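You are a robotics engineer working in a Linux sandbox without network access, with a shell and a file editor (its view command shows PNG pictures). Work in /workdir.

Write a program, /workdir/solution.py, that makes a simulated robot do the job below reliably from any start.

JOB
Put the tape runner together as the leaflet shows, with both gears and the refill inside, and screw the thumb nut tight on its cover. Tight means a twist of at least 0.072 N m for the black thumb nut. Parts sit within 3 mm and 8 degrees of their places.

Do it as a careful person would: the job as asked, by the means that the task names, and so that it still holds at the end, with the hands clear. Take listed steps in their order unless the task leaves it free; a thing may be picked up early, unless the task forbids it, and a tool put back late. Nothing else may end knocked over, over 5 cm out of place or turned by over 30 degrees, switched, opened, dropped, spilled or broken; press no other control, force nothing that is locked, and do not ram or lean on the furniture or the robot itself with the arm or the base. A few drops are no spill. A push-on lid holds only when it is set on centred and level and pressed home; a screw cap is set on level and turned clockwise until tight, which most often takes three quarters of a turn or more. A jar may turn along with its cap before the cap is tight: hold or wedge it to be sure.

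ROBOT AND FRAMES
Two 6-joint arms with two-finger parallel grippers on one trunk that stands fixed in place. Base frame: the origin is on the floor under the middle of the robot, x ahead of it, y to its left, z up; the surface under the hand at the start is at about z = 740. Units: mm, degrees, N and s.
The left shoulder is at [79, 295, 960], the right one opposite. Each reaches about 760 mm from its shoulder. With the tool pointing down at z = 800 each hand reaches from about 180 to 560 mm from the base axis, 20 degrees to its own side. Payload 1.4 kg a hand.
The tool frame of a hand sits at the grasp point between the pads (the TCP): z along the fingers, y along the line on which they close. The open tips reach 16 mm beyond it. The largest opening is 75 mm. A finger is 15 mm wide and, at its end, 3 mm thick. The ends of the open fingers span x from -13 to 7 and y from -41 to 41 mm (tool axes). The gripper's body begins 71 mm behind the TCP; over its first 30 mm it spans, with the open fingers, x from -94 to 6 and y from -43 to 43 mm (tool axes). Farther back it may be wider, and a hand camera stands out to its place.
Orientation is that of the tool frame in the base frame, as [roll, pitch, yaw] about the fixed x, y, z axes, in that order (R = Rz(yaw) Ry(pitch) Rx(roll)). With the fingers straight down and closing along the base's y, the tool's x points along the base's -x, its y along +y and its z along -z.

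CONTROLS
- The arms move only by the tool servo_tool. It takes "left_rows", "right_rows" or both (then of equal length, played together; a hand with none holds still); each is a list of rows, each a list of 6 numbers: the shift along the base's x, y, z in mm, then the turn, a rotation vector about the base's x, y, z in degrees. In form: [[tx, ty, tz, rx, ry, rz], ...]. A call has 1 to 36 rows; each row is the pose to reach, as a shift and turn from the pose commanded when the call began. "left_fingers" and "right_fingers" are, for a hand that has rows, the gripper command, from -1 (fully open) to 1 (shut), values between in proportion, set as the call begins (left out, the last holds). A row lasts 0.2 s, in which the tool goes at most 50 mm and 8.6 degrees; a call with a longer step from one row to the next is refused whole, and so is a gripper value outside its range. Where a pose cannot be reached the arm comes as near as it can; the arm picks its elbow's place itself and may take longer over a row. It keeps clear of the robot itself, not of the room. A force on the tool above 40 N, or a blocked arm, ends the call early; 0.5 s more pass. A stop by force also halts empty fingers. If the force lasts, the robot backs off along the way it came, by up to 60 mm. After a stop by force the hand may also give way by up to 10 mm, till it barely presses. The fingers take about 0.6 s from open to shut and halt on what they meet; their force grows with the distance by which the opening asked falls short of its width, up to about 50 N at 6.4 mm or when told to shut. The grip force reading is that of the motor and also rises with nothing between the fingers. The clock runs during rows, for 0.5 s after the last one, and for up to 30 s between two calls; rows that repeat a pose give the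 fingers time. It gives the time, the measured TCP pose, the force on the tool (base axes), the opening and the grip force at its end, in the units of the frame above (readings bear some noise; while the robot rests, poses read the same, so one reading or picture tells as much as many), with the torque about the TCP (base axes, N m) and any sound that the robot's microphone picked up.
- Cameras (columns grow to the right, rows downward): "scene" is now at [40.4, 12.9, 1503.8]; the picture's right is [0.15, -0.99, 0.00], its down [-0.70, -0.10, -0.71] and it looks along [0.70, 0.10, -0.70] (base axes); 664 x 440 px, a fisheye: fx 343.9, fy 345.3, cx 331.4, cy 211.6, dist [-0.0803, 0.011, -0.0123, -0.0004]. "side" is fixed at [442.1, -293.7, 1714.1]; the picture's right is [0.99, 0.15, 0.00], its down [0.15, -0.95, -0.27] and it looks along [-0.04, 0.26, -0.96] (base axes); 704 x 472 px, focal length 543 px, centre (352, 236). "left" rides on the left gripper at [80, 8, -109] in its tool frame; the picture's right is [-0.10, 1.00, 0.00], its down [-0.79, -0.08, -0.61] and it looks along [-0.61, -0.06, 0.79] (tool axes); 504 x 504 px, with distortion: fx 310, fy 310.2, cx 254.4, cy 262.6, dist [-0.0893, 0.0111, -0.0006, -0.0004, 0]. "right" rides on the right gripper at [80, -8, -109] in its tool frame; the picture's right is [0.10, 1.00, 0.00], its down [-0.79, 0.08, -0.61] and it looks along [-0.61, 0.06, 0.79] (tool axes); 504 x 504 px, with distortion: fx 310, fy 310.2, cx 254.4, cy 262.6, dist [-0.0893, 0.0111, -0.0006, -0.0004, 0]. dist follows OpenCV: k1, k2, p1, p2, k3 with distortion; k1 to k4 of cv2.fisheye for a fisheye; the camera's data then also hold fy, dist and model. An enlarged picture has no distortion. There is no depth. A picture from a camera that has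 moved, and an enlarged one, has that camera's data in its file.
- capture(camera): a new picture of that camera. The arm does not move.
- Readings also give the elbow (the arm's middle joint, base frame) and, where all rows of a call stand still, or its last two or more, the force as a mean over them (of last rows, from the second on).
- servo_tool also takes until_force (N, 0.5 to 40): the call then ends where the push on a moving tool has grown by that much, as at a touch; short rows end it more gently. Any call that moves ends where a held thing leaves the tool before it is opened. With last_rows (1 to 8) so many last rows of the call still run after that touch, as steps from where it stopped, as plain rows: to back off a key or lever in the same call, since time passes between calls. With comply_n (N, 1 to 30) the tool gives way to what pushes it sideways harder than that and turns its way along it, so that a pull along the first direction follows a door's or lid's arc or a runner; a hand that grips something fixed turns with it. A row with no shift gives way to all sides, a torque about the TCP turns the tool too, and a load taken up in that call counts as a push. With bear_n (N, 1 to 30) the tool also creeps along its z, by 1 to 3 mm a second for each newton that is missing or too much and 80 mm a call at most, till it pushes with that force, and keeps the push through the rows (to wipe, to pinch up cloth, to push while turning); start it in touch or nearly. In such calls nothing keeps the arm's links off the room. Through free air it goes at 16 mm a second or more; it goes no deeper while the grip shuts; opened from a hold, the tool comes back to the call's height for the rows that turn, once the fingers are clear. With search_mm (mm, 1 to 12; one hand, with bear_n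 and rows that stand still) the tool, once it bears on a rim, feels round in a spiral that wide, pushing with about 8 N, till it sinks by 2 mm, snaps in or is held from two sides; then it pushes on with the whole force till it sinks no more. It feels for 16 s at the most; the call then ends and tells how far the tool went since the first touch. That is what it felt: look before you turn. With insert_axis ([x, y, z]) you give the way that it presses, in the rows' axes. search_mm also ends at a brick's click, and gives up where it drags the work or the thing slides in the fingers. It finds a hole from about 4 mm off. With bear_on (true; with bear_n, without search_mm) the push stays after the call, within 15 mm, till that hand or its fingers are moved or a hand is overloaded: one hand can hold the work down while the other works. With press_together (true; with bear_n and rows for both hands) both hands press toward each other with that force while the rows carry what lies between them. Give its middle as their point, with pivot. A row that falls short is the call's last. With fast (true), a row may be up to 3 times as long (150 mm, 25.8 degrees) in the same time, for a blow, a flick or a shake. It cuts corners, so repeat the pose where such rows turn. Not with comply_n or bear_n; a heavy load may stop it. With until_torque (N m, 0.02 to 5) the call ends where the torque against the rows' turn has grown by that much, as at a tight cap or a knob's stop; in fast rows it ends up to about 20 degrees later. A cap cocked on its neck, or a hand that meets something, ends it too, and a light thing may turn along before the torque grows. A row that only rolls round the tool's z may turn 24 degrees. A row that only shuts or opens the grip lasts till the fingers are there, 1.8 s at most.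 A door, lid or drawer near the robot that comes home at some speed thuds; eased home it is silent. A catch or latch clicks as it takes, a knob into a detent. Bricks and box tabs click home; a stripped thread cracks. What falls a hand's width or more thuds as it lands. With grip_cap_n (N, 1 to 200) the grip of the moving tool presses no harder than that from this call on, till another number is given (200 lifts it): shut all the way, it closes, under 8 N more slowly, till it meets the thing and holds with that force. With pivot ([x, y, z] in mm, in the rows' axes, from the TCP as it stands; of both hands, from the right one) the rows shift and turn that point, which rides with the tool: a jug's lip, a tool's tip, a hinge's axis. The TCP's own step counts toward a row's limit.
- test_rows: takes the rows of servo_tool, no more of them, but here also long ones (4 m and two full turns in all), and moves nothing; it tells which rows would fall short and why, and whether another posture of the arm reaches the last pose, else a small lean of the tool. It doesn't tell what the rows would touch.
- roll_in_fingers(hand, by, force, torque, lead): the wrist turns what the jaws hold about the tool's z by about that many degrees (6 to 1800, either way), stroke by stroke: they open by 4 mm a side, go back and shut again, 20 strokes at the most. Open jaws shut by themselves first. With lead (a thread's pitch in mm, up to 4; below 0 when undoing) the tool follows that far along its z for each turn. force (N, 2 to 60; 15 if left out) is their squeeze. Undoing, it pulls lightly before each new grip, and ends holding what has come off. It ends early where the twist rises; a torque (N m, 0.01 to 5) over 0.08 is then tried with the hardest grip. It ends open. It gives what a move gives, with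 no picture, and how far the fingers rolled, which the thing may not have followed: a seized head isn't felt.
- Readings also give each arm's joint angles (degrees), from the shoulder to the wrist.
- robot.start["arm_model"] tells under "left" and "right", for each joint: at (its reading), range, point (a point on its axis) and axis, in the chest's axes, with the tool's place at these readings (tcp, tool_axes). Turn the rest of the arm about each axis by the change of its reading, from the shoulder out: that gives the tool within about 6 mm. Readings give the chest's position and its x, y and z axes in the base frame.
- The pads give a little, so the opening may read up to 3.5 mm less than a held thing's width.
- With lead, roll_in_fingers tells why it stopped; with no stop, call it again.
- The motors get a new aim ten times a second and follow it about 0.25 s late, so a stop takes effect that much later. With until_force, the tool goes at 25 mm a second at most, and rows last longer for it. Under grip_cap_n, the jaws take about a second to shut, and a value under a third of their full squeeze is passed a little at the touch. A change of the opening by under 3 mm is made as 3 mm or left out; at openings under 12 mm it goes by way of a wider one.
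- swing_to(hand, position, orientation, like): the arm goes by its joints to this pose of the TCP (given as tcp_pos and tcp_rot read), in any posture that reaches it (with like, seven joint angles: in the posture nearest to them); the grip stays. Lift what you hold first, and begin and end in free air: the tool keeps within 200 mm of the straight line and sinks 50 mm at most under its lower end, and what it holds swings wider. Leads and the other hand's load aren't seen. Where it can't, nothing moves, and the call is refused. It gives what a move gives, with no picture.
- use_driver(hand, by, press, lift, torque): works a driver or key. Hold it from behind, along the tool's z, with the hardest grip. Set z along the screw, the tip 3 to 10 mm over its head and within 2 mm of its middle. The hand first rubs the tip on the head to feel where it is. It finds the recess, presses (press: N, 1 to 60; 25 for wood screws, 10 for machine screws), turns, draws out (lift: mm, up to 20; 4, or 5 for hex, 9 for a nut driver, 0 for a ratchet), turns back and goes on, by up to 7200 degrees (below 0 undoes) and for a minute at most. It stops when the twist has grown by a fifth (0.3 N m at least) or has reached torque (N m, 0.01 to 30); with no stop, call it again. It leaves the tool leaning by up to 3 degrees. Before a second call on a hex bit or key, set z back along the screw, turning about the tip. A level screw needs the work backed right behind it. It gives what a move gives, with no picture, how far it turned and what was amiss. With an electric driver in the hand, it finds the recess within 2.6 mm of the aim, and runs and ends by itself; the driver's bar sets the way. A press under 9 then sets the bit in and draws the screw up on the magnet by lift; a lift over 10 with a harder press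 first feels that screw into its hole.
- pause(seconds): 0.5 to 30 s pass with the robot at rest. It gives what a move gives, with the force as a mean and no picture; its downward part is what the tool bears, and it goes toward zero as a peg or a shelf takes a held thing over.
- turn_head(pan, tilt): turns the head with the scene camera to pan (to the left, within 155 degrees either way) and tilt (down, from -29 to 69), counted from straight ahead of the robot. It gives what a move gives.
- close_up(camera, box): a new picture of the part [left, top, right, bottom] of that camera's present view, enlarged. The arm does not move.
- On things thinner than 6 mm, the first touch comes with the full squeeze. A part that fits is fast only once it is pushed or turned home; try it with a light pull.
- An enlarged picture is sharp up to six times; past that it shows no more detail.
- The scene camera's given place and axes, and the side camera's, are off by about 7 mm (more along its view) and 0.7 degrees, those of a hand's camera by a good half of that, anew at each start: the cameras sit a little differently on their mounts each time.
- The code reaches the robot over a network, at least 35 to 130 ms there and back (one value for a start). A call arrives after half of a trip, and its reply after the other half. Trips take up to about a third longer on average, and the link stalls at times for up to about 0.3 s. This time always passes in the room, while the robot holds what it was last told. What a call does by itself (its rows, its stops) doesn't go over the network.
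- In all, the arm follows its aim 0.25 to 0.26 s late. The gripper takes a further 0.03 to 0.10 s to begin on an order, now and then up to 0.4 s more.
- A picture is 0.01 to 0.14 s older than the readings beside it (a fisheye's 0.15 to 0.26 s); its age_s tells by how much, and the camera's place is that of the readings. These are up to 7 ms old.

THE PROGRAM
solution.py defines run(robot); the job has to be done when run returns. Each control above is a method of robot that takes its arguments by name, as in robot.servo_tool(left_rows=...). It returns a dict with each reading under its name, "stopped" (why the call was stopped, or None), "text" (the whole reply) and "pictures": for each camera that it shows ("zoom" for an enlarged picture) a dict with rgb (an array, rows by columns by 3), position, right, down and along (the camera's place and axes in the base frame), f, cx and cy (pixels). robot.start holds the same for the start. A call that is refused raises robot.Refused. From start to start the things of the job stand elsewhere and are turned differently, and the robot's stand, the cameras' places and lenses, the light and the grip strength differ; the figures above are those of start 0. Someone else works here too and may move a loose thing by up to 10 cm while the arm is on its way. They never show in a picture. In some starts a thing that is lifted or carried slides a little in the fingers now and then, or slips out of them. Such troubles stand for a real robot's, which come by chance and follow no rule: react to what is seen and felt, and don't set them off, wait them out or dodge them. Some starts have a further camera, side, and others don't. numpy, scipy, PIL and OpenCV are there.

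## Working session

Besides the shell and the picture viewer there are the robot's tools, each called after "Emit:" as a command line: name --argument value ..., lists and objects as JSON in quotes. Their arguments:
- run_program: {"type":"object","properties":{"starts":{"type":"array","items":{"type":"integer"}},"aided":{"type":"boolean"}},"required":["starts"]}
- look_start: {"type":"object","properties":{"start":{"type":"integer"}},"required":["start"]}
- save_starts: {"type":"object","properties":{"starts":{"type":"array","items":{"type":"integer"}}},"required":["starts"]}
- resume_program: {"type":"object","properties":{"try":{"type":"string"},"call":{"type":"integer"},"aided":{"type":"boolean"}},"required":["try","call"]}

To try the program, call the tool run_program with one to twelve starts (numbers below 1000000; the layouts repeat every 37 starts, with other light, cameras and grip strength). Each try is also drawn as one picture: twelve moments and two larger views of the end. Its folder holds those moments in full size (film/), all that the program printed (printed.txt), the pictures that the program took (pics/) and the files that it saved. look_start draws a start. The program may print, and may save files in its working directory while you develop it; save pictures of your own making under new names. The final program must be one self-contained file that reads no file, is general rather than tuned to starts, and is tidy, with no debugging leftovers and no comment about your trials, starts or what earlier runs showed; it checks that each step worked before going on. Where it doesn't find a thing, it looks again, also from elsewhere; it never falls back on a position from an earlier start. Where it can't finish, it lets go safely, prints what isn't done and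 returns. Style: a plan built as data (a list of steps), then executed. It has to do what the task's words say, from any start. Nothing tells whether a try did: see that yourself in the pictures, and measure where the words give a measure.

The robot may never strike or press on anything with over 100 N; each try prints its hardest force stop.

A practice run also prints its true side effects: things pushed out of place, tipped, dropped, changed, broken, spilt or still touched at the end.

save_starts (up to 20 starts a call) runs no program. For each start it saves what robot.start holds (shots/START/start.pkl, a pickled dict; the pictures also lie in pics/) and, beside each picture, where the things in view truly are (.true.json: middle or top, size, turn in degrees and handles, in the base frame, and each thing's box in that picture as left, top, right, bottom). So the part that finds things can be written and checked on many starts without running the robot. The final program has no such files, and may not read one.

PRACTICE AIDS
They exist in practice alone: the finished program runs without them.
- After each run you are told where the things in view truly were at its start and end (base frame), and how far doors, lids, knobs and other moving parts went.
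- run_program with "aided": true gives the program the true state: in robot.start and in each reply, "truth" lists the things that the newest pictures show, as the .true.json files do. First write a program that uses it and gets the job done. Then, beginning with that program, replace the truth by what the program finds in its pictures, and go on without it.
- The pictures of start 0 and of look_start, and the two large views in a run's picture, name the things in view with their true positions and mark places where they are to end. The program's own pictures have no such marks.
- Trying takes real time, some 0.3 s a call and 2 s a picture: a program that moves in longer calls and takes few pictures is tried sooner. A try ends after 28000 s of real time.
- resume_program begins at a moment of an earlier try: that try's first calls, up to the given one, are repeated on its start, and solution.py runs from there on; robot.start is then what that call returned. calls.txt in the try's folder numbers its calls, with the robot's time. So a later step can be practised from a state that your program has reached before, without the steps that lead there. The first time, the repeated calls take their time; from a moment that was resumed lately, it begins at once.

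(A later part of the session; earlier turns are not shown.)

```bash
cd /workdir; cat src/p4_arm.py src/p5_calibration.py; cat dev/dbg.py; cat src/build.sh dev/d.sh
```

```text
# --------------------------------------------------------------------------------- arms

DOWN = np.diag([-1., 1., -1.])
TOOL_OFFSET = np.array([44, 0, 166.3])
UPPER_ARM, FOREARM, WRIST = 264, np.array([245, 0, 60]), np.array([0, 0, -74])
LOWEST, HIGHEST = np.array([-100, -60, 24, -85, 20, -116]), np.array([100, 100, 142, 85, 160, 116])
PARKED = np.array([-43, 7, 115, 58, 90, 0])
PLAY = np.array([.125, .03, 0, .03, .06, 0])  # by how much each link trails its motor
OPEN = 75
REST = 4  # still rows after which the arm has stopped creeping
GRIPPER_BODY = np.array(list(itertools.product((-94, -44, 6), (-43, 0, 43), (-71, -130))))
CAMERA_BODY = np.array(list(itertools.product((60, 100), (-30, 0, 30), (-92, -128))))


def forward(side, q):
    """Tool pose at the six joint angles; side is 1 for the left arm and -1 for the right."""
    swing, pitch = rot_z(-side * q[0]), rot_y(q[1] + q[2] + q[3] - 180)
    wrist = [20, 0, 0] + rot_y(q[1]) @ [0, 0, UPPER_ARM] + rot_y(q[1] + q[2] - 90) @ FOREARM + pitch @ WRIST
    rotation = swing @ pitch @ rot_x(side * (q[4] - 90)) @ rot_z(side * q[5]) @ DOWN
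    return pose(rotation, [60, 300 * side, 960] + swing @ wrist + rotation @ TOOL_OFFSET)


def inverse(side, goal):
    """Joint angles for a tool pose, or None beyond the arm's length."""
    wrist = goal[:3, 3] - goal[:3, :3] @ TOOL_OFFSET - [60, 300 * side, 960]
    swing = bearing(wrist)
    local = rot_z(-swing) @ goal[:3, :3] @ DOWN
    roll, pitch = np.degrees(np.arcsin(np.clip(-local[1, 2], -1, 1))), bearing(local[[2, 0], 2])
    out, _, up = [np.hypot(*wrist[:2]) - 20, 0, wrist[2]] - rot_y(pitch) @ WRIST
    forearm = np.linalg.norm(FOREARM)
    cosine = (out ** 2 + up ** 2 - UPPER_ARM ** 2 - forearm ** 2) / (2 * UPPER_ARM * forearm)
    if abs(cosine) > 1:
        return None
    bend = np.arccos(cosine)
    shoulder = bearing([up, out]) - bearing([UPPER_ARM + forearm * cosine, forearm * np.sin(bend)])
    elbow = np.degrees(bend) + bearing(FOREARM[::2])
    return np.array([-side * swing, shoulder, elbow, pitch + 180 - shoulder - elbow, 90 + side * roll,
                     side * bearing(local[1, [1, 0]])])


def finger_hulls(width):
    """Convex pieces of both fingers, in the tool's frame."""
    sections = ((16, -4.5, 7, 3), (-2, -19.5, 7, 5.5), (-40, -50, 7, 24))  # z, x from, x to, thickness
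    return [np.array([[x, side * (width / 2 + y), z] for z, back, front, thickness in pair
                      for x in (back, front) for y in (0, thickness)])
            for side in (1, -1) for pair in (sections[:2], sections[1:])]


def hand_points(width):
    """Corners of the fingers, the gripper's body and the camera, in the tool's frame."""
    return np.vstack(finger_hulls(width) + [GRIPPER_BODY, CAMERA_BODY])


class Link:
    """The robot's controls, with the newest readings."""

    def __init__(self, robot):
        self.robot, self.readings = robot, robot.start

    def call(self, control, **arguments):
        try:
            reply = getattr(self.robot, control)(**arguments)
        except self.robot.Refused as refusal:
            raise Trouble(f"{control} was refused: {refusal}") from refusal
        if "left_tcp_pos" in reply:
            self.readings = reply
        return reply

    def close_up(self, camera, box):
        return self.call("close_up", camera=camera, box=box)["pictures"]["zoom"]


class Arm:
    """One arm.  Its poses are true ones: the readings, corrected by the calibration."""

    def __init__(self, link, name):
        self.link, self.name, self.side = link, name, 1 if name == "left" else -1
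        self.lens = link.readings["pictures"][name]
        self.drawn_mount = invert(self.read_pose()) @ camera_pose(self.lens)
        self.adopt(np.zeros(18))
        self.slack = np.zeros(6)
        self.parked = False
        self.load = None  # (part, its pose in the tool's frame) while something is held

    def adopt(self, errors):
        """Take on joint zero errors and the errors of the camera's mount and of the base."""
        self.zero = errors[:6]
        self.mount = moved(self.drawn_mount, errors[6:9], errors[9:12])
        shoulder = pose(at=(60, 300 * self.side, 960))
        self.base = moved(shoulder, errors[12:15], errors[15:18]) @ invert(shoulder)

    def reading(self, name):
        return np.array(self.link.readings[f"{self.name}_{name}"])

    def read_pose(self):
        return pose(Rotation.from_euler("xyz", self.reading("tcp_rot"), degrees=True).as_matrix(),
                    self.reading("tcp_pos"))

    def joints(self):
        q = inverse(self.side, self.read_pose())
        return (self.reading("joint angles")[[0, 1, 3, 4, 5, 6]] if q is None else q) + self.slack

    def tool(self, q=None):
        return self.base @ forward(self.side, (self.joints() if q is None else q) + self.zero)

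    def solve(self, goal):
        q = inverse(self.side, invert(self.base) @ goal)
        if q is None or (q - self.zero < LOWEST).any() or (q - self.zero > HIGHEST).any():
            return None
        return q - self.zero

    def reach(self, goal):
        q = self.solve(goal)
        if q is None:
            raise Trouble(f"a pose is beyond the {self.name} arm's reach")
        return q

    def strain(self, goal):
        """How near a pose takes the joints to their ends, or the hand to the chest; infinite if too near."""
        q = self.solve(goal)
        if q is None:
            return np.inf
        ahead = min(apply(invert(self.base) @ goal, self.mount[:3, 3])[0] - 159,
                    apply(forward(self.side, q), GRIPPER_BODY)[:, 0].min() - 172)
        margin = np.r_[np.minimum(q - LOWEST, HIGHEST - q) / [1, 1, 1.3, 1, 1, .8], ahead]
        cost = np.maximum(0, 2 - margin / 10) ** 2 + np.maximum(0, 4 - margin / 2.5) ** 2
        return np.inf if margin.min() < 1.5 else cost.sum()

    def azimuth(self, point):
        return bearing(np.array(point[:2]) - [60, 300 * self.side])

    def rows(self, path, start=None):
        start = forward(self.side, self.joints() if start is None else start)
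        return [difference(forward(self.side, q), start).tolist() for q in path]

    def has_lost(self):
        return self.reading("width") < self.load[0].grip_width / 2

    def servo(self, path, start=None, fingers=None, **options):
        """Shift the command as from the start to these joint angles, keeping track of the joints' play."""
        if fingers is not None:
            options[f"{self.name}_fingers"] = float(1 - 2 * min(fingers, OPEN) / OPEN)
        links = self.joints()
        reply = self.link.call("servo_tool", **{f"{self.name}_rows": self.rows(path, start)}, **options)
        motors = self.joints() - self.slack
        for q in path:
            links = np.where(np.abs(q - motors) > 1.2, q, links)
        self.slack = np.clip(links - motors, -PLAY, PLAY)
        if self.load and self.has_lost():
            raise Trouble(f"the {self.load[0].name} slipped out of the fingers")
        return reply

    def follow(self, waypoints, step=30):
        """Go through joint waypoints in rows of limited length."""
        path, q = [], self.joints()
        for waypoint in waypoints:
            gap = difference(forward(self.side, waypoint), forward(self.side, q))
            count = int(max(np.linalg.norm(gap[:3]) / step, np.linalg.norm(gap[3:]) / 7,
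                            np.abs(waypoint - q).max() / 9)) + 1
            path += list(np.linspace(q, waypoint, count + 1)[1:])
            q = waypoint
        for first in range(0, len(path), 18):
            reply = self.servo(path[first:first + 18] + path[-1:] * REST * (first + 18 >= len(path)))
            if reply["stopped"]:
                raise Trouble(f"the {self.name} arm was stopped: {reply['stopped']}")
        if np.linalg.norm(difference(self.tool(q), self.tool())[:3]) > 25:
            raise Trouble(f"the {self.name} arm fell short")

    def route(self, goal, start, level=False):
        """Waypoints that take the TCP straight to the goal; if level, nothing dips on the way."""
        end, first = self.reach(goal), self.tool(start)
        points = hand_points(self.reading("width"))
        if self.load:
            points = np.vstack([points, apply(self.load[1], self.load[0].points())])
        floor = min(apply(frame, points)[:, 2].min() for frame in (first, goal))
        waypoints = []
        for share in np.linspace(0, 1, 2 + int(max(np.abs(end - start).max() / 6.5,
                                                   np.linalg.norm(goal[:3, 3] - first[:3, 3]) / 28)))[1:]:
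            blend = start + share * (end - start)
            frame = pose(self.tool(blend)[:3, :3], first[:3, 3] + share * (goal[:3, 3] - first[:3, 3]))
            q = self.solve(raised(frame, level * max(0, floor - apply(frame, points)[:, 2].min())))
            waypoints.append(blend if q is None else q)
        return waypoints

    def gate(self, q):
        """The drawn-in posture from which the arm comes out of, or goes back to, its parking place."""
        return np.r_[np.clip(q[0], PARKED[0], 15), PARKED[1:]]

    def way_to(self, goal):
        if not self.parked or self.solve(goal) is None:
            return self.route(goal, self.joints(), level=True)
        gate = self.gate(self.solve(goal))
        return [gate] + self.route(goal, gate, level=True)

    def can_take(self, *goals):
        """Whether the robot agrees that the arm gets to these poses, clear of its own body."""
        path = self.way_to(goals[0])
        for goal in goals[1:]:
            path += self.route(goal, path[-1])
        path = path[::-(1 + len(path) // 34)][::-1]
        return "fall short" not in self.link.call("test_rows", **{f"{self.name}_rows": self.rows(path)})["text"]

    def travel(self, goal):
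        path, self.parked = self.way_to(goal), False
        self.follow(path)

    def slide(self, goal, step=10):
        self.follow(self.route(goal, self.joints()), step)

    def rise(self, height):
        """Go straight up till the fingers and their load are at least this high over the board."""
        points = apply(self.load[1], self.load[0].points()) if self.load else hand_points(OPEN)
        for _ in range(3):
            missing = BOARD_TOP + height - apply(self.tool(), points)[:, 2].min()
            if missing > 1:
                lifts = [moved(self.tool(), rot_z(self.azimuth(self.tool()[:3, 3])) @ [-back, 0, missing + 5])
                         for back in (0, 3, 8, 20, 40)]
                self.slide(next((lift for lift in lifts if self.solve(lift) is not None), lifts[0]), 15)

    def park(self):
        if not self.parked:
            self.rise(45)
            gate = self.gate(self.joints())
            self.follow(self.route(self.tool(gate), self.joints(), level=True) + [PARKED], 40)
            self.parked = True

    def nudge(self, step, rows=1):
        """One small move of the command: a shift and a rotation vector."""
        q = inverse(self.side, invert(self.base) @ moved(self.tool(), step[:3], step[3:]))
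        if q is None:
            raise Trouble(f"the {self.name} arm is at the end of its reach")
        return self.servo(list(np.linspace(self.joints(), q - self.zero, rows + 1)[1:]))

    def settle(self, goal, sideways=.8, upright=1.2, tries=6, sink=np.inf):
        """Work off what the joints' friction leaves between the tool and the goal, unless it sinks too far."""
        for _ in range(tries):
            gap = difference(goal, self.tool())
            if gap[2] > sink or np.hypot(*gap[:2]) < sideways and abs(gap[2]) < upright and np.linalg.norm(gap[3:]) < .9:
                break
            self.nudge(np.clip(.85 * gap, -5, 5))
        return difference(goal, self.tool())

    def open(self, width=OPEN):
        self.load = None
        self.servo([self.joints()], fingers=width)

    def shut(self, force):
        """Shut the fingers, a second time if the part shifts between them and stops them; returns their opening."""
        for _ in range(2):
            if not self.servo([self.joints()] * 2, fingers=0, grip_cap_n=force)["stopped"]:
                return self.reading("width")
        raise Trouble("the fingers caught on something as they shut")

    def picture(self, points, margin=0):
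        """An enlarged picture of these points and a margin round them, with the fingers masked."""
        camera = self.tool() @ self.mount
        points = np.vstack([points + camera[:3, :2] @ [margin * k, margin * k] for k in (1, -1)])
        data = self.link.close_up(self.name, box_round(self.lens, camera, points))
        fingers = [apply(self.tool(), hull) for hull in finger_hulls(self.reading("width"))]
        return Picture(data, self.tool() @ self.mount).hide(fingers)

    def viewpoints(self, target, spin=0, roll=0, lean=5, clearance=45):
        """Tool poses, the best first, from which the camera has the target in front of the fingers."""
        options = []
        for more, height in itertools.product((0, 10, 20, 30, -15), (0, 30, 70)):
            rotation = rot_z(self.azimuth(target)) @ rot_y(-lean - more) @ rot_x(roll) @ rot_z(spin) @ DOWN
            z = BOARD_TOP + clearance + height - (hand_points(OPEN) @ rotation[2]).min()
            offset = rotation @ self.mount[:3, 3]
            for row in (-.3, 0):
                ray = rotation @ self.mount[:3, :3] @ [0, row, 1]
                if ray[2] < -.42:
                    frame = pose(rotation, target + ray * (z + offset[2] - target[2]) / ray[2] - offset)
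                    options.append((self.strain(frame) + abs(more) / 12 + height / 30 + 2 * row, len(options), frame))
        return [frame for cost, _, frame in sorted(options) if np.isfinite(cost)]

    def go_to_see(self, target, **manner):
        for frame in self.viewpoints(target, **manner)[:4]:
            if self.can_take(frame):
                self.travel(frame)
                return True
        return False


# -------------------------------------------------------------------------- calibration

CALIBRATION_VIEWS = (dict(lean=10, clearance=70), dict(spin=-85, clearance=55), dict(spin=-45, lean=20, roll=18),
                     dict(lean=32), dict(spin=45, lean=20, roll=-18), dict(spin=85), dict(lean=12))
SPARE_VIEWS = (dict(spin=-25, lean=25), dict(spin=25, lean=25), dict(spin=-60, lean=10, clearance=70),
               dict(spin=60, lean=10, clearance=70))
ERROR_SPREAD = np.array([.5, 1, 1, 4, 3, 3] + [5] * 3 + [.4] * 3 + [20] * 3 + [.6, .6, 3])


def tip_point(side, width):
    return np.array([7, side * (width / 2 + 2), 16])


def solve_errors(arm, shell, sightings, tips):
    """Give the arm the errors that best explain its sightings of the shell and of its finger tips."""
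    middle = pose(at=(20, 0, 10))

    def misses(errors):
        arm.adopt(errors)
        parts = [errors / ERROR_SPREAD]
        for q, seen in sightings:
            parts.append(difference(arm.tool(q) @ arm.mount @ seen @ middle, shell @ middle) / np.repeat([.6, .25], 3))
        for point, ray in tips:
            seen = apply(invert(arm.mount), point)
            parts.append((seen[:2] - ray * seen[2]) / .15)
        return np.concatenate(parts)

    result = least_squares(misses, np.zeros(18), loss="soft_l1", x_scale=ERROR_SPREAD)
    return np.sqrt(np.mean(misses(result.x)[18:] ** 2))


def sight_tips(arm):
    """Rays to the tips of the open fingers, in the camera's frame."""
    tips = []
    for side in (1, -1):
        point = tip_point(side, arm.reading("width"))
        picture = arm.picture(apply(arm.tool(), [point]), 22)
        flank = [point + [-4, across, -down] for across in np.arange(-6, 7, 1.5) for down in (8, 12)]
        pixel = finger_tip(picture, apply(arm.tool(), flank))
        if pixel is not None and np.linalg.norm(pixel - picture.project(apply(arm.tool(), point))) < picture.f / 25:
            tips.append((point, (pixel - picture.centre) / picture.f))
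    return tips


def calibrate(arm, shell):
    """Look at the shell from several sides and work out the arm's and the camera's errors."""
    sightings, tips, misfit = [], [], np.inf
    for index, manner in enumerate(CALIBRATION_VIEWS + SPARE_VIEWS):
        if index >= len(CALIBRATION_VIEWS) and len(sightings) >= 6 and len(tips) == 2 and misfit < 1.5:
            break
        if not arm.go_to_see(apply(shell, SHELL.middle()), **manner):
            continue
        reach = 50 if not sightings else 25 if len(sightings) < 3 else 12
        picture = arm.picture(apply(shell, SHELL.points()), reach)
        guesses = [moved(shell, picture.camera[:3, 2] * depth) for depth in (0, -reach / 3, reach / 3)]
        place, quality = search(SHELL, picture, guesses, reach, trust(40, 10), (-6, -3, 0, 3, 6))
        if quality < .5:
            continue
        sightings.append((arm.joints(), invert(picture.camera) @ place))
        if len(tips) < 2 and len(sightings) >= 4:
            tips = sight_tips(arm)
        misfit = solve_errors(arm, shell, sightings, tips)
    if len(sightings) < 4 or misfit > 3:
        raise Trouble(f"the {arm.name} arm could not be calibrated")


"""Development wrapper: logs fits, moves and truth, and saves the job's state for resuming."""
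import sys, time, pickle, traceback, functools, inspect, os
sys.path.insert(0,'/workdir')
import numpy as np, cv2
import main as M
np.set_printoptions(precision=1,suppress=True,linewidth=200)
LOG=open('dbg.txt','w');FITS=[];S=dict(n=0,truth={},depth=0,t0=time.time(),job=None)
NAMES={'shell':'grey runner shell','red gear':'large red gear','blue gear':'small blue gear','refill':'tape refill','cover':'teal runner cover','thumb nut':'black thumb nut'}
def log(*a): print(f"[{S['n']}]",*a,file=LOG,flush=True)
def ps(P): return 'None' if P is None else f"{P[:3,3]} yaw {M.bearing(P[:,0]):.1f} tilt {M.tilt_of(P):.1f}"
class Rob:
    def __init__(s,r): s.r=r;s.start=r.start;s.Refused=r.Refused
    def __getattr__(s,name):
        f=getattr(s.r,name)
        def g(**kw):
            S['n']+=1;r=f(**kw)
            if r.get('pictures'):
                S['truth']={t['name']:t for t in r.get('truth',[])}
            if r.get('stopped'): log('  STOP',r['stopped'])
            for k in r:
                if 'sound' in k or 'heard' in k: log('  SOUND',k,r[k])
            if name=='test_rows' and 'fall short' in r['text']: log('  TEST',r['text'][:170])
            return r
        return g
_P=M.Picture.__init__
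def pinit(s,data,camera):
    _P(s,data,camera);s.data=data;s.n=S['n'];s.truth=S['truth']
M.Picture.__init__=pinit
PICS={}
def wrapfit(name):
    f=getattr(M,name)
    def g(part,pic,*a,**k):
        S['depth']+=1
        try: r=f(part,pic,*a,**k)
        finally: S['depth']-=1
        if not S['depth']:
            who=inspect.stack()[1].function;t=pic.truth.get(NAMES[part.name])
            log(f'  {who} {part.name} q={r[1]:.2f}',ps(r[0]),f"| true mid-est {np.array(t['centre'])-M.apply(r[0],part.middle())} yaw {t['yaw']} tilt {t['tilt']}" if t else '')
            if pic.n not in PICS: PICS[pic.n]=dict(png=cv2.imencode('.png',pic.data['rgb'])[1],data={k:v for k,v in pic.data.items() if k!='rgb'},camera=pic.camera,truth=pic.truth)
            FITS.append(dict(fn=name,who=who,part=part.name,n=pic.n,hidden=np.packbits(pic.hidden),a=a,k=k,r=r))
        return r
    setattr(M,name,g)
wrapfit('search');wrapfit('fit_near')
_ref=M.refine

def wrap(cls,name,before=None,after=None):
    f=getattr(cls,name)
    @functools.wraps(f)
    def g(*a,**k):
        if before: before(*a,**k)
        r=f(*a,**k)
        if after: after(r,*a,**k)
        return r
    setattr(cls,name,g)
def nm(a): return [getattr(x,'name','') for x in a if hasattr(x,'name')]
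for n in [n for n in vars(M.Job) if not n.startswith('_') and n not in('use','nut_hold')]:
    wrap(M.Job,n,before=lambda s,*a,n=n,**k:log(n,nm(a),f"t={time.time()-S['t0']:.0f}"))
wrap(M,'solve_errors',after=lambda r,arm,sh,si,tips:log(f'  cal {arm.name} n={len(si)} tips={len(tips)} misfit {r:.2f} zero',arm.zero,'mount',arm.mount[:3,3],'base',arm.base[:3,3]))
wrap(M.Arm,'settle',after=lambda r,*a,**k:log('  settle',r))
wrap(M.Arm,'shut',after=lambda r,*a,**k:log('  shut',r))
wrap(M.Planner,'plans',after=lambda r,s,p:log('  plans',len(r),[(a.name,round(M.bearing(-h.tool[:,0])),h.lean,h.skew,d) for a,h,d in r[:2]]))
wrap(M.Bench,'sight_load',after=lambda r,s,arm:log('  in hand',arm.load[1][:3,3],'up',np.degrees(arm.load[1][:2,2]),'x',np.degrees(arm.load[1][1,0]).round(1)))
TRACE={'on':False}
wrap(M.Arm,'nudge',after=lambda r,arm,step,*a,**k:TRACE['on'] and log('    nudge',step,'->',(M.difference(arm.tool(),TRACE['goal'])),arm.reading('ft_force')))
def lo(s,arm,goal,*a): TRACE.update(on=True,goal=goal)
wrap(M.Job,'lower',before=lo,after=lambda r,*a:(TRACE.update(on=False),log('  lower ->',r)))
PARTS={p.name:p for p in (M.SHELL,M.RED_GEAR,M.BLUE_GEAR,M.REFILL,M.COVER,M.NUT)}
def snapshot(job,title):
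    b=job.bench
    st=dict(nut_height=b.nut_height,shell=b.shell,board=b.board,offered={p.name:a.name for p,a in job.offered.items()},places={p.name:v for p,v in b.places.items()},fitted=[p.name for p in b.fitted],
        arms=[dict(zero=a.zero,mount=a.mount,base=a.base,drawn_mount=a.drawn_mount,slack=a.slack,parked=a.parked,lens=a.lens,load=a.load and (a.load[0].name,a.load[1])) for a in job.arms])
    pickle.dump(st,open(f"state_{S['n']}.pkl",'wb'));log('STATE',title)
def restore(robot,path):
    st=pickle.load(open(path,'rb'));R=Rob(robot);S['n']=int(path.split('_')[-1][:-4])
    R.start=dict(robot.start,pictures={n:a['lens'] for n,a in zip(('left','right'),st['arms'])})
    job=M.Job(R);b=job.bench;b.shell=st['shell'];b.nut_height=st.get('nut_height',5);b.board=st.get('board',st['shell']);job.offered={PARTS[k]:job.arms[v=='right'] for k,v in st.get('offered',{}).items()};b.places={PARTS[k]:v for k,v in st['places'].items()};b.fitted=[PARTS[k] for k in st['fitted']]
    for a,d in zip(job.arms,st['arms']):
        a.__dict__.update(d);a.load=d['load'] and (PARTS[d['load'][0]],d['load'][1])
    return job
M.PLAN[:]=[(t,(lambda job,part,f=f,t=t:(getattr(job,f.__name__)(part),snapshot(job,t))[0]),p) for t,f,p in M.PLAN]
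def guarded(fn):
    try: fn()
    except Exception:
        log(traceback.format_exc()[-700:]);print(traceback.format_exc()[-200:])
    finally:
        log('END',f"t={time.time()-S['t0']:.0f}");pickle.dump(dict(fits=FITS,pics=PICS),open('fits.pkl','wb'))
def run(robot): guarded(lambda:M.run(Rob(robot)))
_T=M.Trouble.__init__
def tinit(s,*a): _T(s,*a);log('TROUBLE',*a)
M.Trouble.__init__=tinit
def resume(robot,path,first,last=99,attempts=None):
    def go():
        job=restore(robot,path)
        if attempts: M.ATTEMPTS=attempts
        for step in M.PLAN[first:last]:
            if not M.carry_out(job,*step): break
        M.carry_out(job,*M.STAND_DOWN)
    guarded(go)
def _hold(s,force):
    T=s.tool();log('HOLD',f"{s.name[0]}{M.bearing(-T[:,0]):.0f}/{M.tilt_of(T@M.pose(M.DOWN)):.0f}")
wrap(M.Arm,'shut',before=lambda s,force,*a,**k:_hold(s,force))

wrap(M.Bench,'is_seated',after=lambda r,s,arm,part,*a:log('  SEATED',part.name,r))
for n in ('survey','scan'): wrap(M.Bench,n,after=lambda r,s,*a,n=n:log(n.upper(),nm(a) or a,[p.name for p,v in s.places.items() if v is None]))
_sn=M.Bench.sight_nut
def sight_nut(s,arm):
    keep=[];f=M.refine
    def g(part,pic,*a,**k):
        r=f(part,pic,*a,**k)
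        if part is M.NUT_ON_COVER: keep.append((r[1],pic,r,a))
        return r
    M.refine=g
    try: h=_sn(s,arm)
    finally: M.refine=f
    q,pic,r,a=max(keep,key=lambda k:k[0]);t=pic.truth.get('black thumb nut');c=pic.truth.get('teal runner cover')
    PICS[pic.n]=dict(png=cv2.imencode('.png',pic.data['rgb'])[1],data={k:v for k,v in pic.data.items() if k!='rgb'},camera=pic.camera,truth=pic.truth)
    FITS.append(dict(fn='refine',who='sight_nut',part='thumb nut',n=pic.n,hidden=np.packbits(pic.hidden),a=a,k={},r=r))
    log(f'  NUT h={h:.1f} q={q:.2f}',t and (t['centre'],t['yaw'],t['tilt']),c and (c['centre'],c['yaw'],c['tilt']))
    return h
M.Bench.sight_nut=sight_nut
wrap(M.Screwing,'twist',after=lambda r,s,*a:log(f'    twist {r:.3f} {a or ""} at {s.turned:.0f}',M.difference(s.arm.tool(),s.aim)[:3],s.arm.reading('width'),s.arm.reading('ft_force')))
wrap(M.Screwing,'runs_tight',after=lambda r,s,g,fr:r and log(f'  TIGHT friction {fr:.3f}'))
wrap(M.Screwing,'__init__',after=lambda r,s,b,arm,aim,span:log('  SCREW',arm.name,span,f'lean {M.tilt_of(aim@M.pose(M.DOWN)):.0f}'))
wrap(M.Job,'thread_takes',after=lambda r,*a:log('  TAKES',r))
def auto(robot,runs,steps=1,attempts=3):
    """Resume from whichever saved state of these runs has the robot's present time."""
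    import glob
    found=[]
    for r in runs:
        for d in glob.glob(f'/workdir/runs/{r}*'):
            if not os.path.exists(d+'/calls.txt'): continue
            times={int(l.split()[0]):float(l.split()[1]) for l in open(d+'/calls.txt') if l[0].isdigit()}
            for f in glob.glob(d+'/state_*.pkl'):
                n=int(f.split('_')[-1][:-4])
                if n in times: found.append((abs(times[n]-robot.start['time_s']),f))
    f=min(found)[1];st=pickle.load(open(f,'rb'));first=1+len(st['fitted'])
    log('RESUME',f,min(found)[0]);resume(robot,f,first,first+steps,attempts)
wrap(M.Planner,'drags',after=lambda r,s,p:log('  drags',len(r),[(a.name,h.lean,d) for a,h,d in r[:1]]))
_sl=M.Arm.slide
def slide(s,*a,**k):
    r=_sl(s,*a,**k)
    if inspect.stack()[1].function=='drag': log('   slide',s.tool()[:3,3],'aim',a[0][:3,3],s.reading('ft_force'))
    return r
M.Arm.slide=slide
_fo=M.Arm.follow
def follow(s,w,*a,**k):
    try: return _fo(s,w,*a,**k)
    except M.Trouble:
        log('   follow gap',M.difference(s.tool(w[-1]),s.tool()),s.reading('ft_force'));raise
M.Arm.follow=follow
def hard_only(robot):
    """Calibrate, then only get the awkward parts to a good place."""
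    def free(job,part):
        for _ in range(4):
            job.locate(part);pl=job.planner
            if pl.picks(part,job.bench.places[part])[0][0]<2: log('EASY',part.name);return
            way=job.approach(part,pl.plans(part))
            if way is None: job.drag(part)
            else: job.pick(part,*way);job.lay_down(way[0])
    def go():
        job=M.Job(Rob(robot));M.ATTEMPTS=4
        M.carry_out(job,*M.PLAN[0])
        for p in (M.BLUE_GEAR,M.REFILL,M.COVER):
            pl=job.bench.places[p]
            if pl is None or M.tilt_of(pl)>4 or job.planner.picks(p,pl)[0][0]>2 or job.bench.beyond_board(pl[:3,3]).max()>0:
                M.carry_out(job,'free '+p.name,free,p)
    guarded(go)
def hard_resume(robot,path,parts,tries=3):
    def go():
        job=restore(robot,path);pl=job.planner
        def free(job,part):
            for _ in range(tries):
                job.locate(part)
                if pl.picks(part,job.bench.places[part])[0][0]<2: log('EASY',part.name);return
                job.drag(part)
        M.ATTEMPTS=2
        for p in parts: M.carry_out(job,'free',free,p)
    guarded(go)
def which(robot,runs):
    import glob
    found=[]
    for r in runs:
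        for d in glob.glob(f'/workdir/runs/{r}*'):
            if not os.path.exists(d+'/calls.txt'): continue
            times={int(l.split()[0]):float(l.split()[1]) for l in open(d+'/calls.txt') if l[0].isdigit()}
            for f in glob.glob(d+'/state_*.pkl'):
                n=int(f.split('_')[-1][:-4])
                if n in times: found.append((abs(times[n]-robot.start['time_s']),f))
    log('RESUME',min(found));return min(found)[1]
#!/bin/sh
cd /workdir/src; cat p[0-9]_*.py > /workdir/main.py
#!/bin/sh
# d.sh run [from-pattern]: compact log
r=$(ls -d /workdir/runs/$1* | tail -1)
sed -n "/${2:-STATE find}/,\$p" $r/dbg.txt | grep -v "nudge" | sed 's/| true mid-est/| T/; s/  */ /g' | cut -c1-${3:-150}
```

```bash
cd /workdir; sh src/build.sh; cp -r src dev/src_v044; cp main.py solution.py; python3 -c "import solution"; cat dev/s.py; cat dev/plan37.py
```

```text
"""s.py pattern: one-line-per-event digest of runs"""
import sys,glob,re
for r in sorted(glob.glob('/workdir/runs/'+sys.argv[1]+'*')):
    out=[];lo=None;tw=None
    try: F=open(r+'/dbg.txt')
    except: continue
    for l in F:
        m=re.match(r'\[(\d+)\]\s*(.*)',l)
        if not m:
            if 'Error' in l: out.append('!!'+l.strip())
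            continue
        n,t=int(m[1]),m[2]
        if t.startswith('STATE'): out.append(f'OK@{n}\n     ');screw='start the thumb' in t
        elif t.startswith('TROUBLE'): out.append(f'[{n}]!{t[8:]}!')
        elif t.startswith('STOP'): out.append(f'[{n}]STOP({t[5:90]})')
        elif t.startswith('SOUND'): out.append(f'[{n}]{t[6:70]}')
        elif t.startswith('lower ->'): out.append(f'lower{n-lo}{t[9]}')
        elif t.startswith('lower'): lo=n
        elif t.startswith('cradle'): out.append('CRADLE')
        elif t.startswith('press_nose'): out.append('NOSE')
        elif t.startswith('drag ['): out.append('DRAG')
        elif t.startswith('EASY'): out.append(t)
        elif t.startswith('lay_down'): out.append('laydown')
        elif t.startswith('pick ['): out.append('pick-'+re.search(r"'(\w+)",t)[1])
        elif t.startswith('HOLD') and not screw: out.append(t[5:])
        elif t.startswith('shut') and not screw: out.append('w'+t[5:])
        elif t.startswith('NUT'): out.append(re.sub(r'NUT h=(\S+) q=0?(\S+).*',r'\1/\2',t))
        elif t.startswith('SCREW'): out.append('S'+t[6]+re.sub(r'\D+','/',t[7:]))
        elif t.startswith('TAKES') and 'False' in t: out.append(t)
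        elif t.startswith('twist'):
            tw=t.split()[1]
            if '(4,)' in t: out.append('tw'+tw)
        elif t.startswith('TIGHT'): out.append('TIGHT-'+t.split()[-1])
        elif t.startswith('SURVEY') and not t.endswith('[]') or t.startswith('SCAN'): out.append(t)
        elif t.startswith('END'): out.append(f'END {n} {t[4:]}')
        elif t.startswith('prepare'): screw=False
        else: screw=globals().get('screw',False)
    print(r.split('/')[-1],' '.join(out))
"""plan37.py [layouts]: best plan costs for the true poses"""
import sys,pickle,json,time;sys.path.insert(0,'/workdir')
import numpy as np, main as M
np.set_printoptions(precision=1,suppress=True)
N={'large red gear':M.RED_GEAR,'small blue gear':M.BLUE_GEAR,'tape refill':M.REFILL,'teal runner cover':M.COVER,'black thumb nut':M.NUT}
def truth(i):
    T={}
    for c in ('side','left','right','scene'):
        try:
            for t in json.load(open(f'/workdir/shots/{i}/pics/000_{c}.true.json'))['things']: T[t['name']]=t
        except FileNotFoundError: pass
    return T
def bench(i):
    T=truth(i)
    class R: start=pickle.load(open(f'/workdir/shots/{i}/start.pkl','rb'))
    job=M.Job(R);b=job.bench
    s=T.get('grey runner shell') or dict(centre=[530,26,762],yaw=-90)
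    b.board=b.shell=M.pose(M.rot_z(s['yaw']),(*(np.array(s['centre'][:2])-28*np.array(M.cos_sin(s['yaw']))),749))
    for n,p in N.items():
        t=T[n];P=M.pose(M.rot_z(t['yaw']),t['centre'])
        if t['tilt']:
            loc=M.apply(M.invert(b.board),t['centre'])[:2]-M.BOARD_MIDDLE;ax=np.argmax(abs(loc)-M.BOARD_HALF)
            P=M.moved(P,turn=np.cross([0,0,1],b.board[:3,ax]*np.sign(loc[ax]))*t['tilt'])
        b.places[p]=P@M.pose(at=-p.middle())
    return job
if __name__=='__main__':
    for i in map(int,sys.argv[1:]) if sys.argv[1:] else range(37):
        job=bench(i);b=job.bench;o=[]
        for p in N.values():
            t=time.time();pl=job.planner.plans(p);t=time.time()-t
            if pl:
                a,h,d=pl[0];o.append(f"{p.name[0:3]}:{len(pl)}{a.name[0]}{'D' if d else 's'}{h.lean}/{h.skew}={job.planner.pick_cost(a,p,b.places[p],h):.0f}"+(f"({t:.0f}s)" if t>8 else ''))
            else: o.append(f"{p.name[0:3]}:NONE")
            b.fitted.append(p);del b.places[p]
        print(i,' '.join(o),flush=True)
```

Emit:
run_program --starts '[2,11,12,13]'

```text
start 2: the program ran to its end; ended at 803 s after 577 calls; force stops 0; side effects: none; picture: runs/045_start2/film.png
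truly, at the start (base frame, mm): large red gear middle [361.0, -93.0, 756.0], turned -50.0 degrees; small blue gear middle [241.0, -42.0, 747.0], turned -9.0 degrees; tape refill middle [494.0, 204.0, 754.0], turned 169.0 degrees; teal runner cover middle [517.0, -174.0, 758.0], turned -59.0 degrees; black thumb nut middle [309.0, 18.0, 754.0], turned -23.0 degrees; runner parts board middle [395.0, -20.0, 747.0], turned -90.0 degrees; grey runner shell middle [430.0, -24.0, 762.0], turned -90.0 degrees
truly, at the end (base frame, mm): large red gear middle [431.0, 2.0, 758.0], turned -100.0 degrees; small blue gear middle [431.0, -29.0, 758.0], turned -27.0 degrees; tape refill middle [430.0, -33.0, 760.0], turned -92.0 degrees; teal runner cover middle [431.0, -26.0, 760.0], turned -91.0 degrees; black thumb nut middle [431.0, 2.0, 774.0], turned 5.0 degrees; foam sticker f middle [540.0, -523.0, 754.0], turned -90.0 degrees; red foam heart middle [537.0, -589.0, 754.0], turned -90.0 degrees; foam sticker o middle [540.0, -655.0, 754.0], turned -90.0 degrees; foam sticker p middle [618.0, -523.0, 754.0], turned -90.0 degrees; foam sticker c middle [618.0, -589.0, 754.0], turned -90.0 degrees; foam sticker n middle [618.0, -655.0, 754.0], turned -90.0 degrees
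The tape runner is together and its thumb nut is tight.

start 11: the program ran to its end; ended at 786 s after 559 calls; force stops 0; side effects: none; picture: runs/045_start11/film.png
truly, at the start (base frame, mm): large red gear middle [365.0, 195.0, 756.0], turned 32.0 degrees; small blue gear middle [266.0, 131.0, 756.0], turned -122.0 degrees; tape refill middle [497.0, 262.0, 754.0], turned 127.0 degrees; teal runner cover middle [489.0, -59.0, 758.0], turned 160.0 degrees; black thumb nut middle [392.0, 42.0, 754.0], turned -105.0 degrees; runner parts board middle [395.0, 130.0, 747.0], turned -90.0 degrees; grey runner shell middle [430.0, 126.0, 762.0], turned -90.0 degrees; red foam heart middle [537.0, -439.0, 754.0], turned -90.0 degrees; foam sticker f middle [540.0, -373.0, 754.0], turned -90.0 degrees; foam sticker o middle [540.0, -505.0, 754.0], turned -90.0 degrees; foam sticker c middle [618.0, -439.0, 754.0], turned -90.0 degrees; foam sticker p middle [618.0, -373.0, 754.0], turned -90.0 degrees; foam sticker n middle [618.0, -505.0, 754.0], turned -90.0 degrees; foam sticker r middle [696.0, -373.0, 754.0], turned -90.0 degrees
truly, at the end (base frame, mm): large red gear middle [432.0, 150.0, 759.0], turned 7.0 degrees; small blue gear middle [431.0, 118.0, 759.0], turned -113.0 degrees; tape refill middle [430.0, 114.0, 760.0], turned -93.0 degrees; teal runner cover middle [431.0, 122.0, 761.0], turned -91.0 degrees; black thumb nut middle [432.0, 150.0, 775.0], turned -70.0 degrees; foam sticker o middle [540.0, -505.0, 754.0], turned -90.0 degrees; red foam heart middle [537.0, -439.0, 754.0], turned -90.0 degrees; foam sticker f middle [540.0, -373.0, 754.0], turned -90.0 degrees; foam sticker n middle [618.0, -505.0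, 754.0], turned -90.0 degrees; foam sticker c middle [618.0, -439.0, 754.0], turned -90.0 degrees; runner parts board middle [395.0, 130.0, 747.0], turned -90.0 degrees; foam sticker p middle [618.0, -373.0, 754.0], turned -90.0 degrees; grey runner shell middle [431.0, 122.0, 763.0], turned -92.0 degrees
The tape runner is together and its thumb nut is tight.

start 12: the program ran to its end; ended at 904 s after 680 calls; force stops 0; side effects: none; picture: runs/045_start12/film.png
truly, at the start (base frame, mm): large red gear middle [412.0, -50.0, 756.0], turned 179.0 degrees; small blue gear middle [452.0, -300.0, 747.0], turned 23.0 degrees; tape refill middle [499.0, 215.0, 754.0], turned -151.0 degrees; teal runner cover middle [557.0, -253.0, 758.0], turned -74.0 degrees; black thumb nut middle [446.0, -120.0, 754.0], turned -70.0 degrees; runner parts board middle [445.0, -20.0, 747.0], turned -90.0 degrees; grey runner shell middle [480.0, -24.0, 762.0], turned -90.0 degrees; tape runner leaflet middle [733.0, 91.0, 873.0], turned -95.0 degrees; foam sticker f middle [590.0, -523.0, 754.0], turned -90.0 degrees
truly, at the end (base frame, mm): large red gear middle [482.0, 4.0, 758.0], turned -159.0 degrees; small blue gear middle [480.0, -27.0, 758.0], turned 49.0 degrees; tape refill middle [479.0, -31.0, 760.0], turned -94.0 degrees; teal runner cover middle [481.0, -24.0, 760.0], turned -92.0 degrees; black thumb nut middle [481.0, 4.0, 774.0], turned 55.0 degrees; foam sticker f middle [590.0, -523.0, 754.0], turned -90.0 degrees; red foam heart middle [587.0, -589.0, 754.0], turned -90.0 degrees; foam sticker o middle [590.0, -655.0, 754.0], turned -90.0 degrees
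Trying to put the blue gear on the short post: the blue gear has been moved.
Trying to put the cover on: the cover is not in its place.
Trying to screw the thumb nut tight: the fingers missed the thumb nut.
The tape runner is together and its thumb nut is tight.

start 13: the program ran to its end; ended at 1156 s after 928 calls; force stops 0; side effects: none; picture: runs/045_start13/film.png
truly, at the start (base frame, mm): large red gear middle [460.0, 75.0, 756.0], turned -2.0 degrees; small blue gear middle [396.0, -1.0, 756.0], turned -24.0 degrees; tape refill middle [608.0, 359.0, 754.0], turned 109.0 degrees; teal runner cover middle [596.0, -103.0, 758.0], turned -14.0 degrees; black thumb nut middle [407.0, 77.0, 754.0], turned 130.0 degrees; runner parts board middle [495.0, 130.0, 747.0], turned -90.0 degrees; grey runner shell middle [530.0, 126.0, 762.0], turned -90.0 degrees; red foam heart middle [637.0, -439.0, 754.0], turned -90.0 degrees; foam sticker f middle [640.0, -373.0, 754.0], turned -90.0 degrees; foam sticker o middle [640.0, -505.0, 754.0], turned -90.0 degrees
truly, at the end (base frame, mm): large red gear middle [532.0, 154.0, 758.0], turned -70.0 degrees; small blue gear middle [530.0, 123.0, 758.0], turned -129.0 degrees; tape refill middle [529.0, 119.0, 760.0], turned -95.0 degrees; teal runner cover middle [531.0, 126.0, 760.0], turned -91.0 degrees; black thumb nut middle [532.0, 154.0, 774.0], turned 75.0 degrees; red foam heart middle [637.0, -439.0, 754.0], turned -90.0 degrees; foam sticker o middle [640.0, -505.0, 754.0], turned -90.0 degrees; foam sticker f middle [640.0, -373.0, 754.0], turned -90.0 degrees; runner parts board middle [496.0, 130.0, 747.0], turned -90.0 degrees
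Trying to put the cover on: the cover is not where it was seen.
The tape runner is together and its thumb nut is tight.
```

View /workdir/runs/045_start11/film.png

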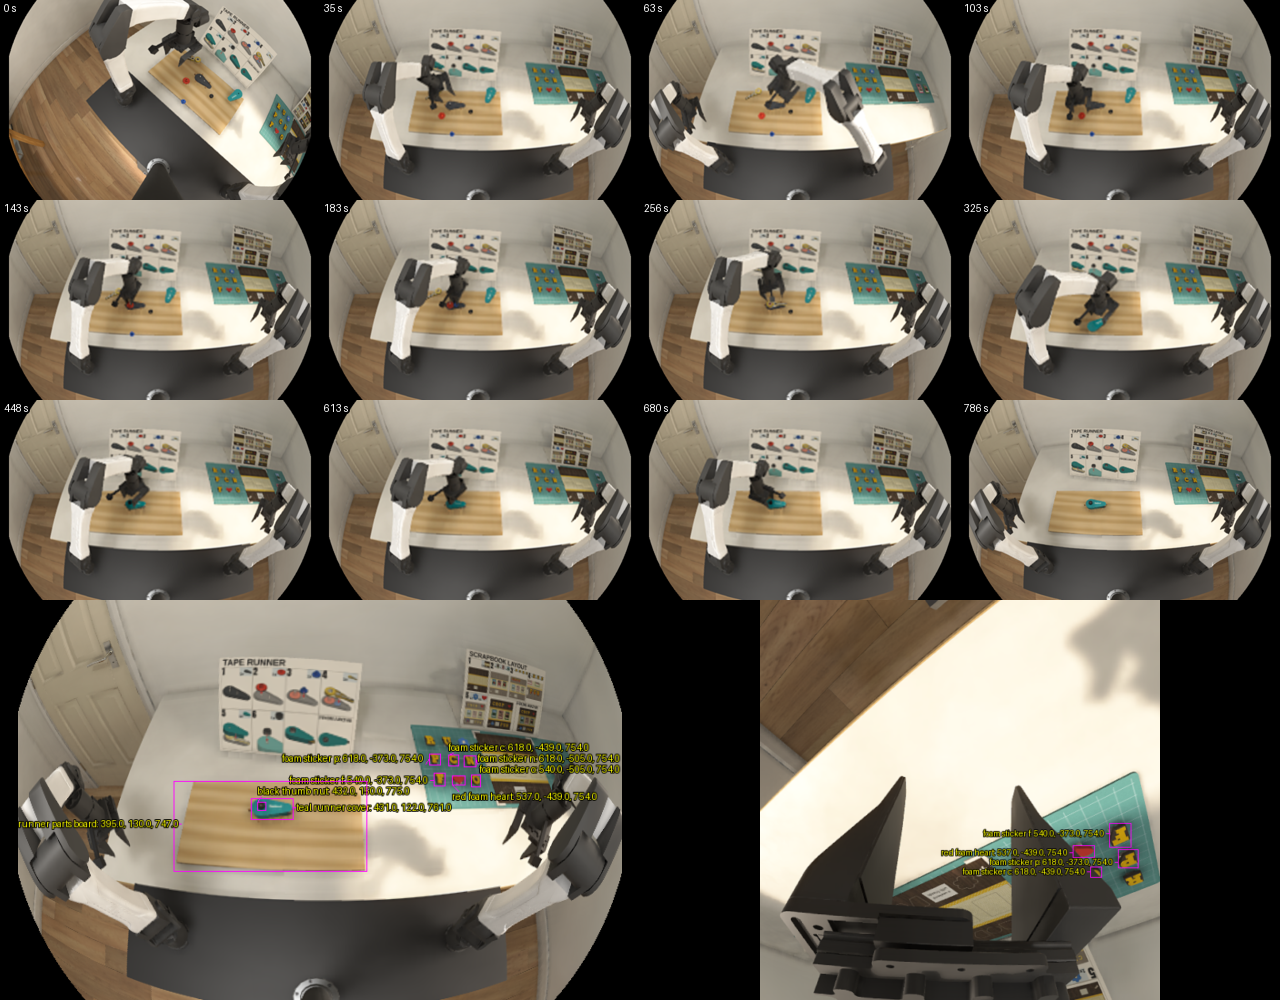

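```bash
cd /workdir; python3 dev/plan37.py 2>&1 | tail -37
```

```text
0 red:140lD0/0=0 blu:48rD20/0=0 ref:6lD0/0=0 cov:4ls40/25=9 thu:121lD0/0=0
1 red:120lD0/0=0 blu:73rD-14/0=0 ref:NONE cov:12rD20/0=1 thu:128lD0/0=0
2 red:158lD0/0=0 blu:89rD0/0=0 ref:13ls10/0=0 cov:16rD0/0=0 thu:147rD10/0=0
3 red:91lD-14/0=0 blu:65lD20/0=0 ref:10lD20/0=1 cov:NONE thu:70lD20/0=0
4 red:99lD0/0=0 blu:113lD0/0=0 ref:5lD10/-10=1 cov:3rs48/-8=3 thu:38rs20/0=0
5 red:126lD0/0=0 blu:37rD-14/0=0 ref:2lD0/-10=2 cov:1ls48/25=9 thu:114lD10/0=0
6 red:163lD0/0=0 blu:5lD-14/0=2 ref:20lD0/0=0 cov:9rs48/25=5 thu:148lD0/0=0
7 red:111lD0/0=0 blu:139lD0/0=0 ref:14ls20/0=0 cov:1ls48/25=7 thu:95lD0/0=0
8 red:126lD0/0=0 blu:39lD0/0=0 ref:15lD0/0=0 cov:12lD10/0=0 thu:131lD0/0=0
9 red:122rD0/0=0 blu:12rs-28/0=2 ref:12ls20/0=0 cov:15rD0/0=0 thu:114rD0/0=0
10 red:37rD30/0=1 blu:80lD20/0=0 ref:12ls20/0=0 cov:3rs48/-25=5 thu:61lD20/0=0
11 red:94lD0/0=0 blu:82lD0/0=0 ref:6lD0/0=0 cov:18rs10/0=0 thu:114lD0/0=0
12 red:155lD0/0=0 blu:90rD10/0=0 ref:14ls10/0=0 cov:10rD20/0=1 thu:74rD20/0=0
13 red:93lD0/0=0 blu:97lD10/0=0 ref:12ls40/10=2 cov:14rs20/0=1 thu:73lD10/0=0
14 red:94lD0/0=0 blu:33lD0/0=0 ref:13ls20/0=0 cov:12rs20/0=1 thu:68lD10/0=0
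15 red:98lD20/0=0 blu:41rD20/0=0 ref:8ls48/10=4 cov:12rs10/0=0 thu:90lD20/0=0
16 red:173lD0/0=0 blu:36lD0/0=1 ref:4lD0/-10=0 cov:5rD10/8=0 thu:94lD0/0=1
17 red:136lD0/0=0 blu:88lD10/0=0 ref:3lD0/-10=1 cov:8rD20/-8=1 thu:61lD30/0=1
18 red:100lD0/0=0 blu:87lD-14/0=0 ref:2ls40/40=11 cov:NONE thu:71lD10/0=0
19 red:93lD20/0=0 blu:39rD20/0=0 ref:7lD30/0=1 cov:NONE thu:91lD20/0=0
20 red:173lD0/0=0 blu:140rD0/0=0 ref:15lD0/0=0 cov:12rs30/-8=2 thu:138lD10/0=0
21 red:92lD0/0=0 blu:56lD20/0=0 ref:22lD0/0=0 cov:18rs-14/0=0 thu:98lD0/0=0
22 red:134rD0/0=0 blu:87rD0/0=0 ref:3ls10/40=6 cov:12ls30/0=1 thu:105rD10/0=0
23 red:93lD0/0=0 blu:33rD30/0=1 ref:28lD0/0=0 cov:15rs0/0=0 thu:97lD0/0=0
24 red:49lD20/0=0 blu:82rD20/0=0 ref:12ls20/0=0 cov:7rs48/-8=3 thu:95lD20/0=0
25 red:86lD-14/0=0 blu:29lD20/0=0 ref:NONE cov:12rs-14/0=0 thu:61lD20/0=0
26 red:94lD0/0=0 blu:12lD-14/0=3 ref:12lD20/0=0 cov:8lD30/0=1 thu:73lD10/0=0
27 red:84lD0/0=1 blu:82lD20/0=0 ref:14lD20/0=0 cov:12rs10/0=0 thu:100lD0/0=0
28 red:170lD0/0=0 blu:83rD0/0=0 ref:15lD0/0=0 cov:10rD0/0=0 thu:148rD10/0=0
29 red:163lD0/0=0 blu:79rD0/0=0 ref:17lD0/0=0 cov:18rD0/0=0 thu:147rD10/0=0
30 red:168rD0/0=0 blu:76rD0/0=0 ref:16rs30/-10=5 cov:19rD0/0=0 thu:149rD0/0=0
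31 red:128rD0/0=0 blu:55rD0/0=0 ref:20lD0/0=0 cov:3rD10/8=1 thu:149lD0/0=0
32 red:101lD0/0=0 blu:112lD0/0=0 ref:14ls-14/0=1 cov:8rs40/8=2 thu:61lD10/0=0
33 red:82lD0/0=0 blu:111lD0/0=0 ref:25lD0/0=0 cov:13ls30/0=1 thu:99lD0/0=0
34 red:86lD0/0=0 blu:46lD20/0=1 ref:4lD10/-10=1 cov:NONE thu:89lD0/0=0
35 red:176lD0/0=0 blu:81rD0/0=0 ref:14ls20/0=0 cov:12rD10/0=0 thu:141lD0/0=0
36 red:91lD0/0=0 blu:70lD0/0=1 ref:12lD20/0=0 cov:9rs40/0=2 thu:60lD10/0=0
```

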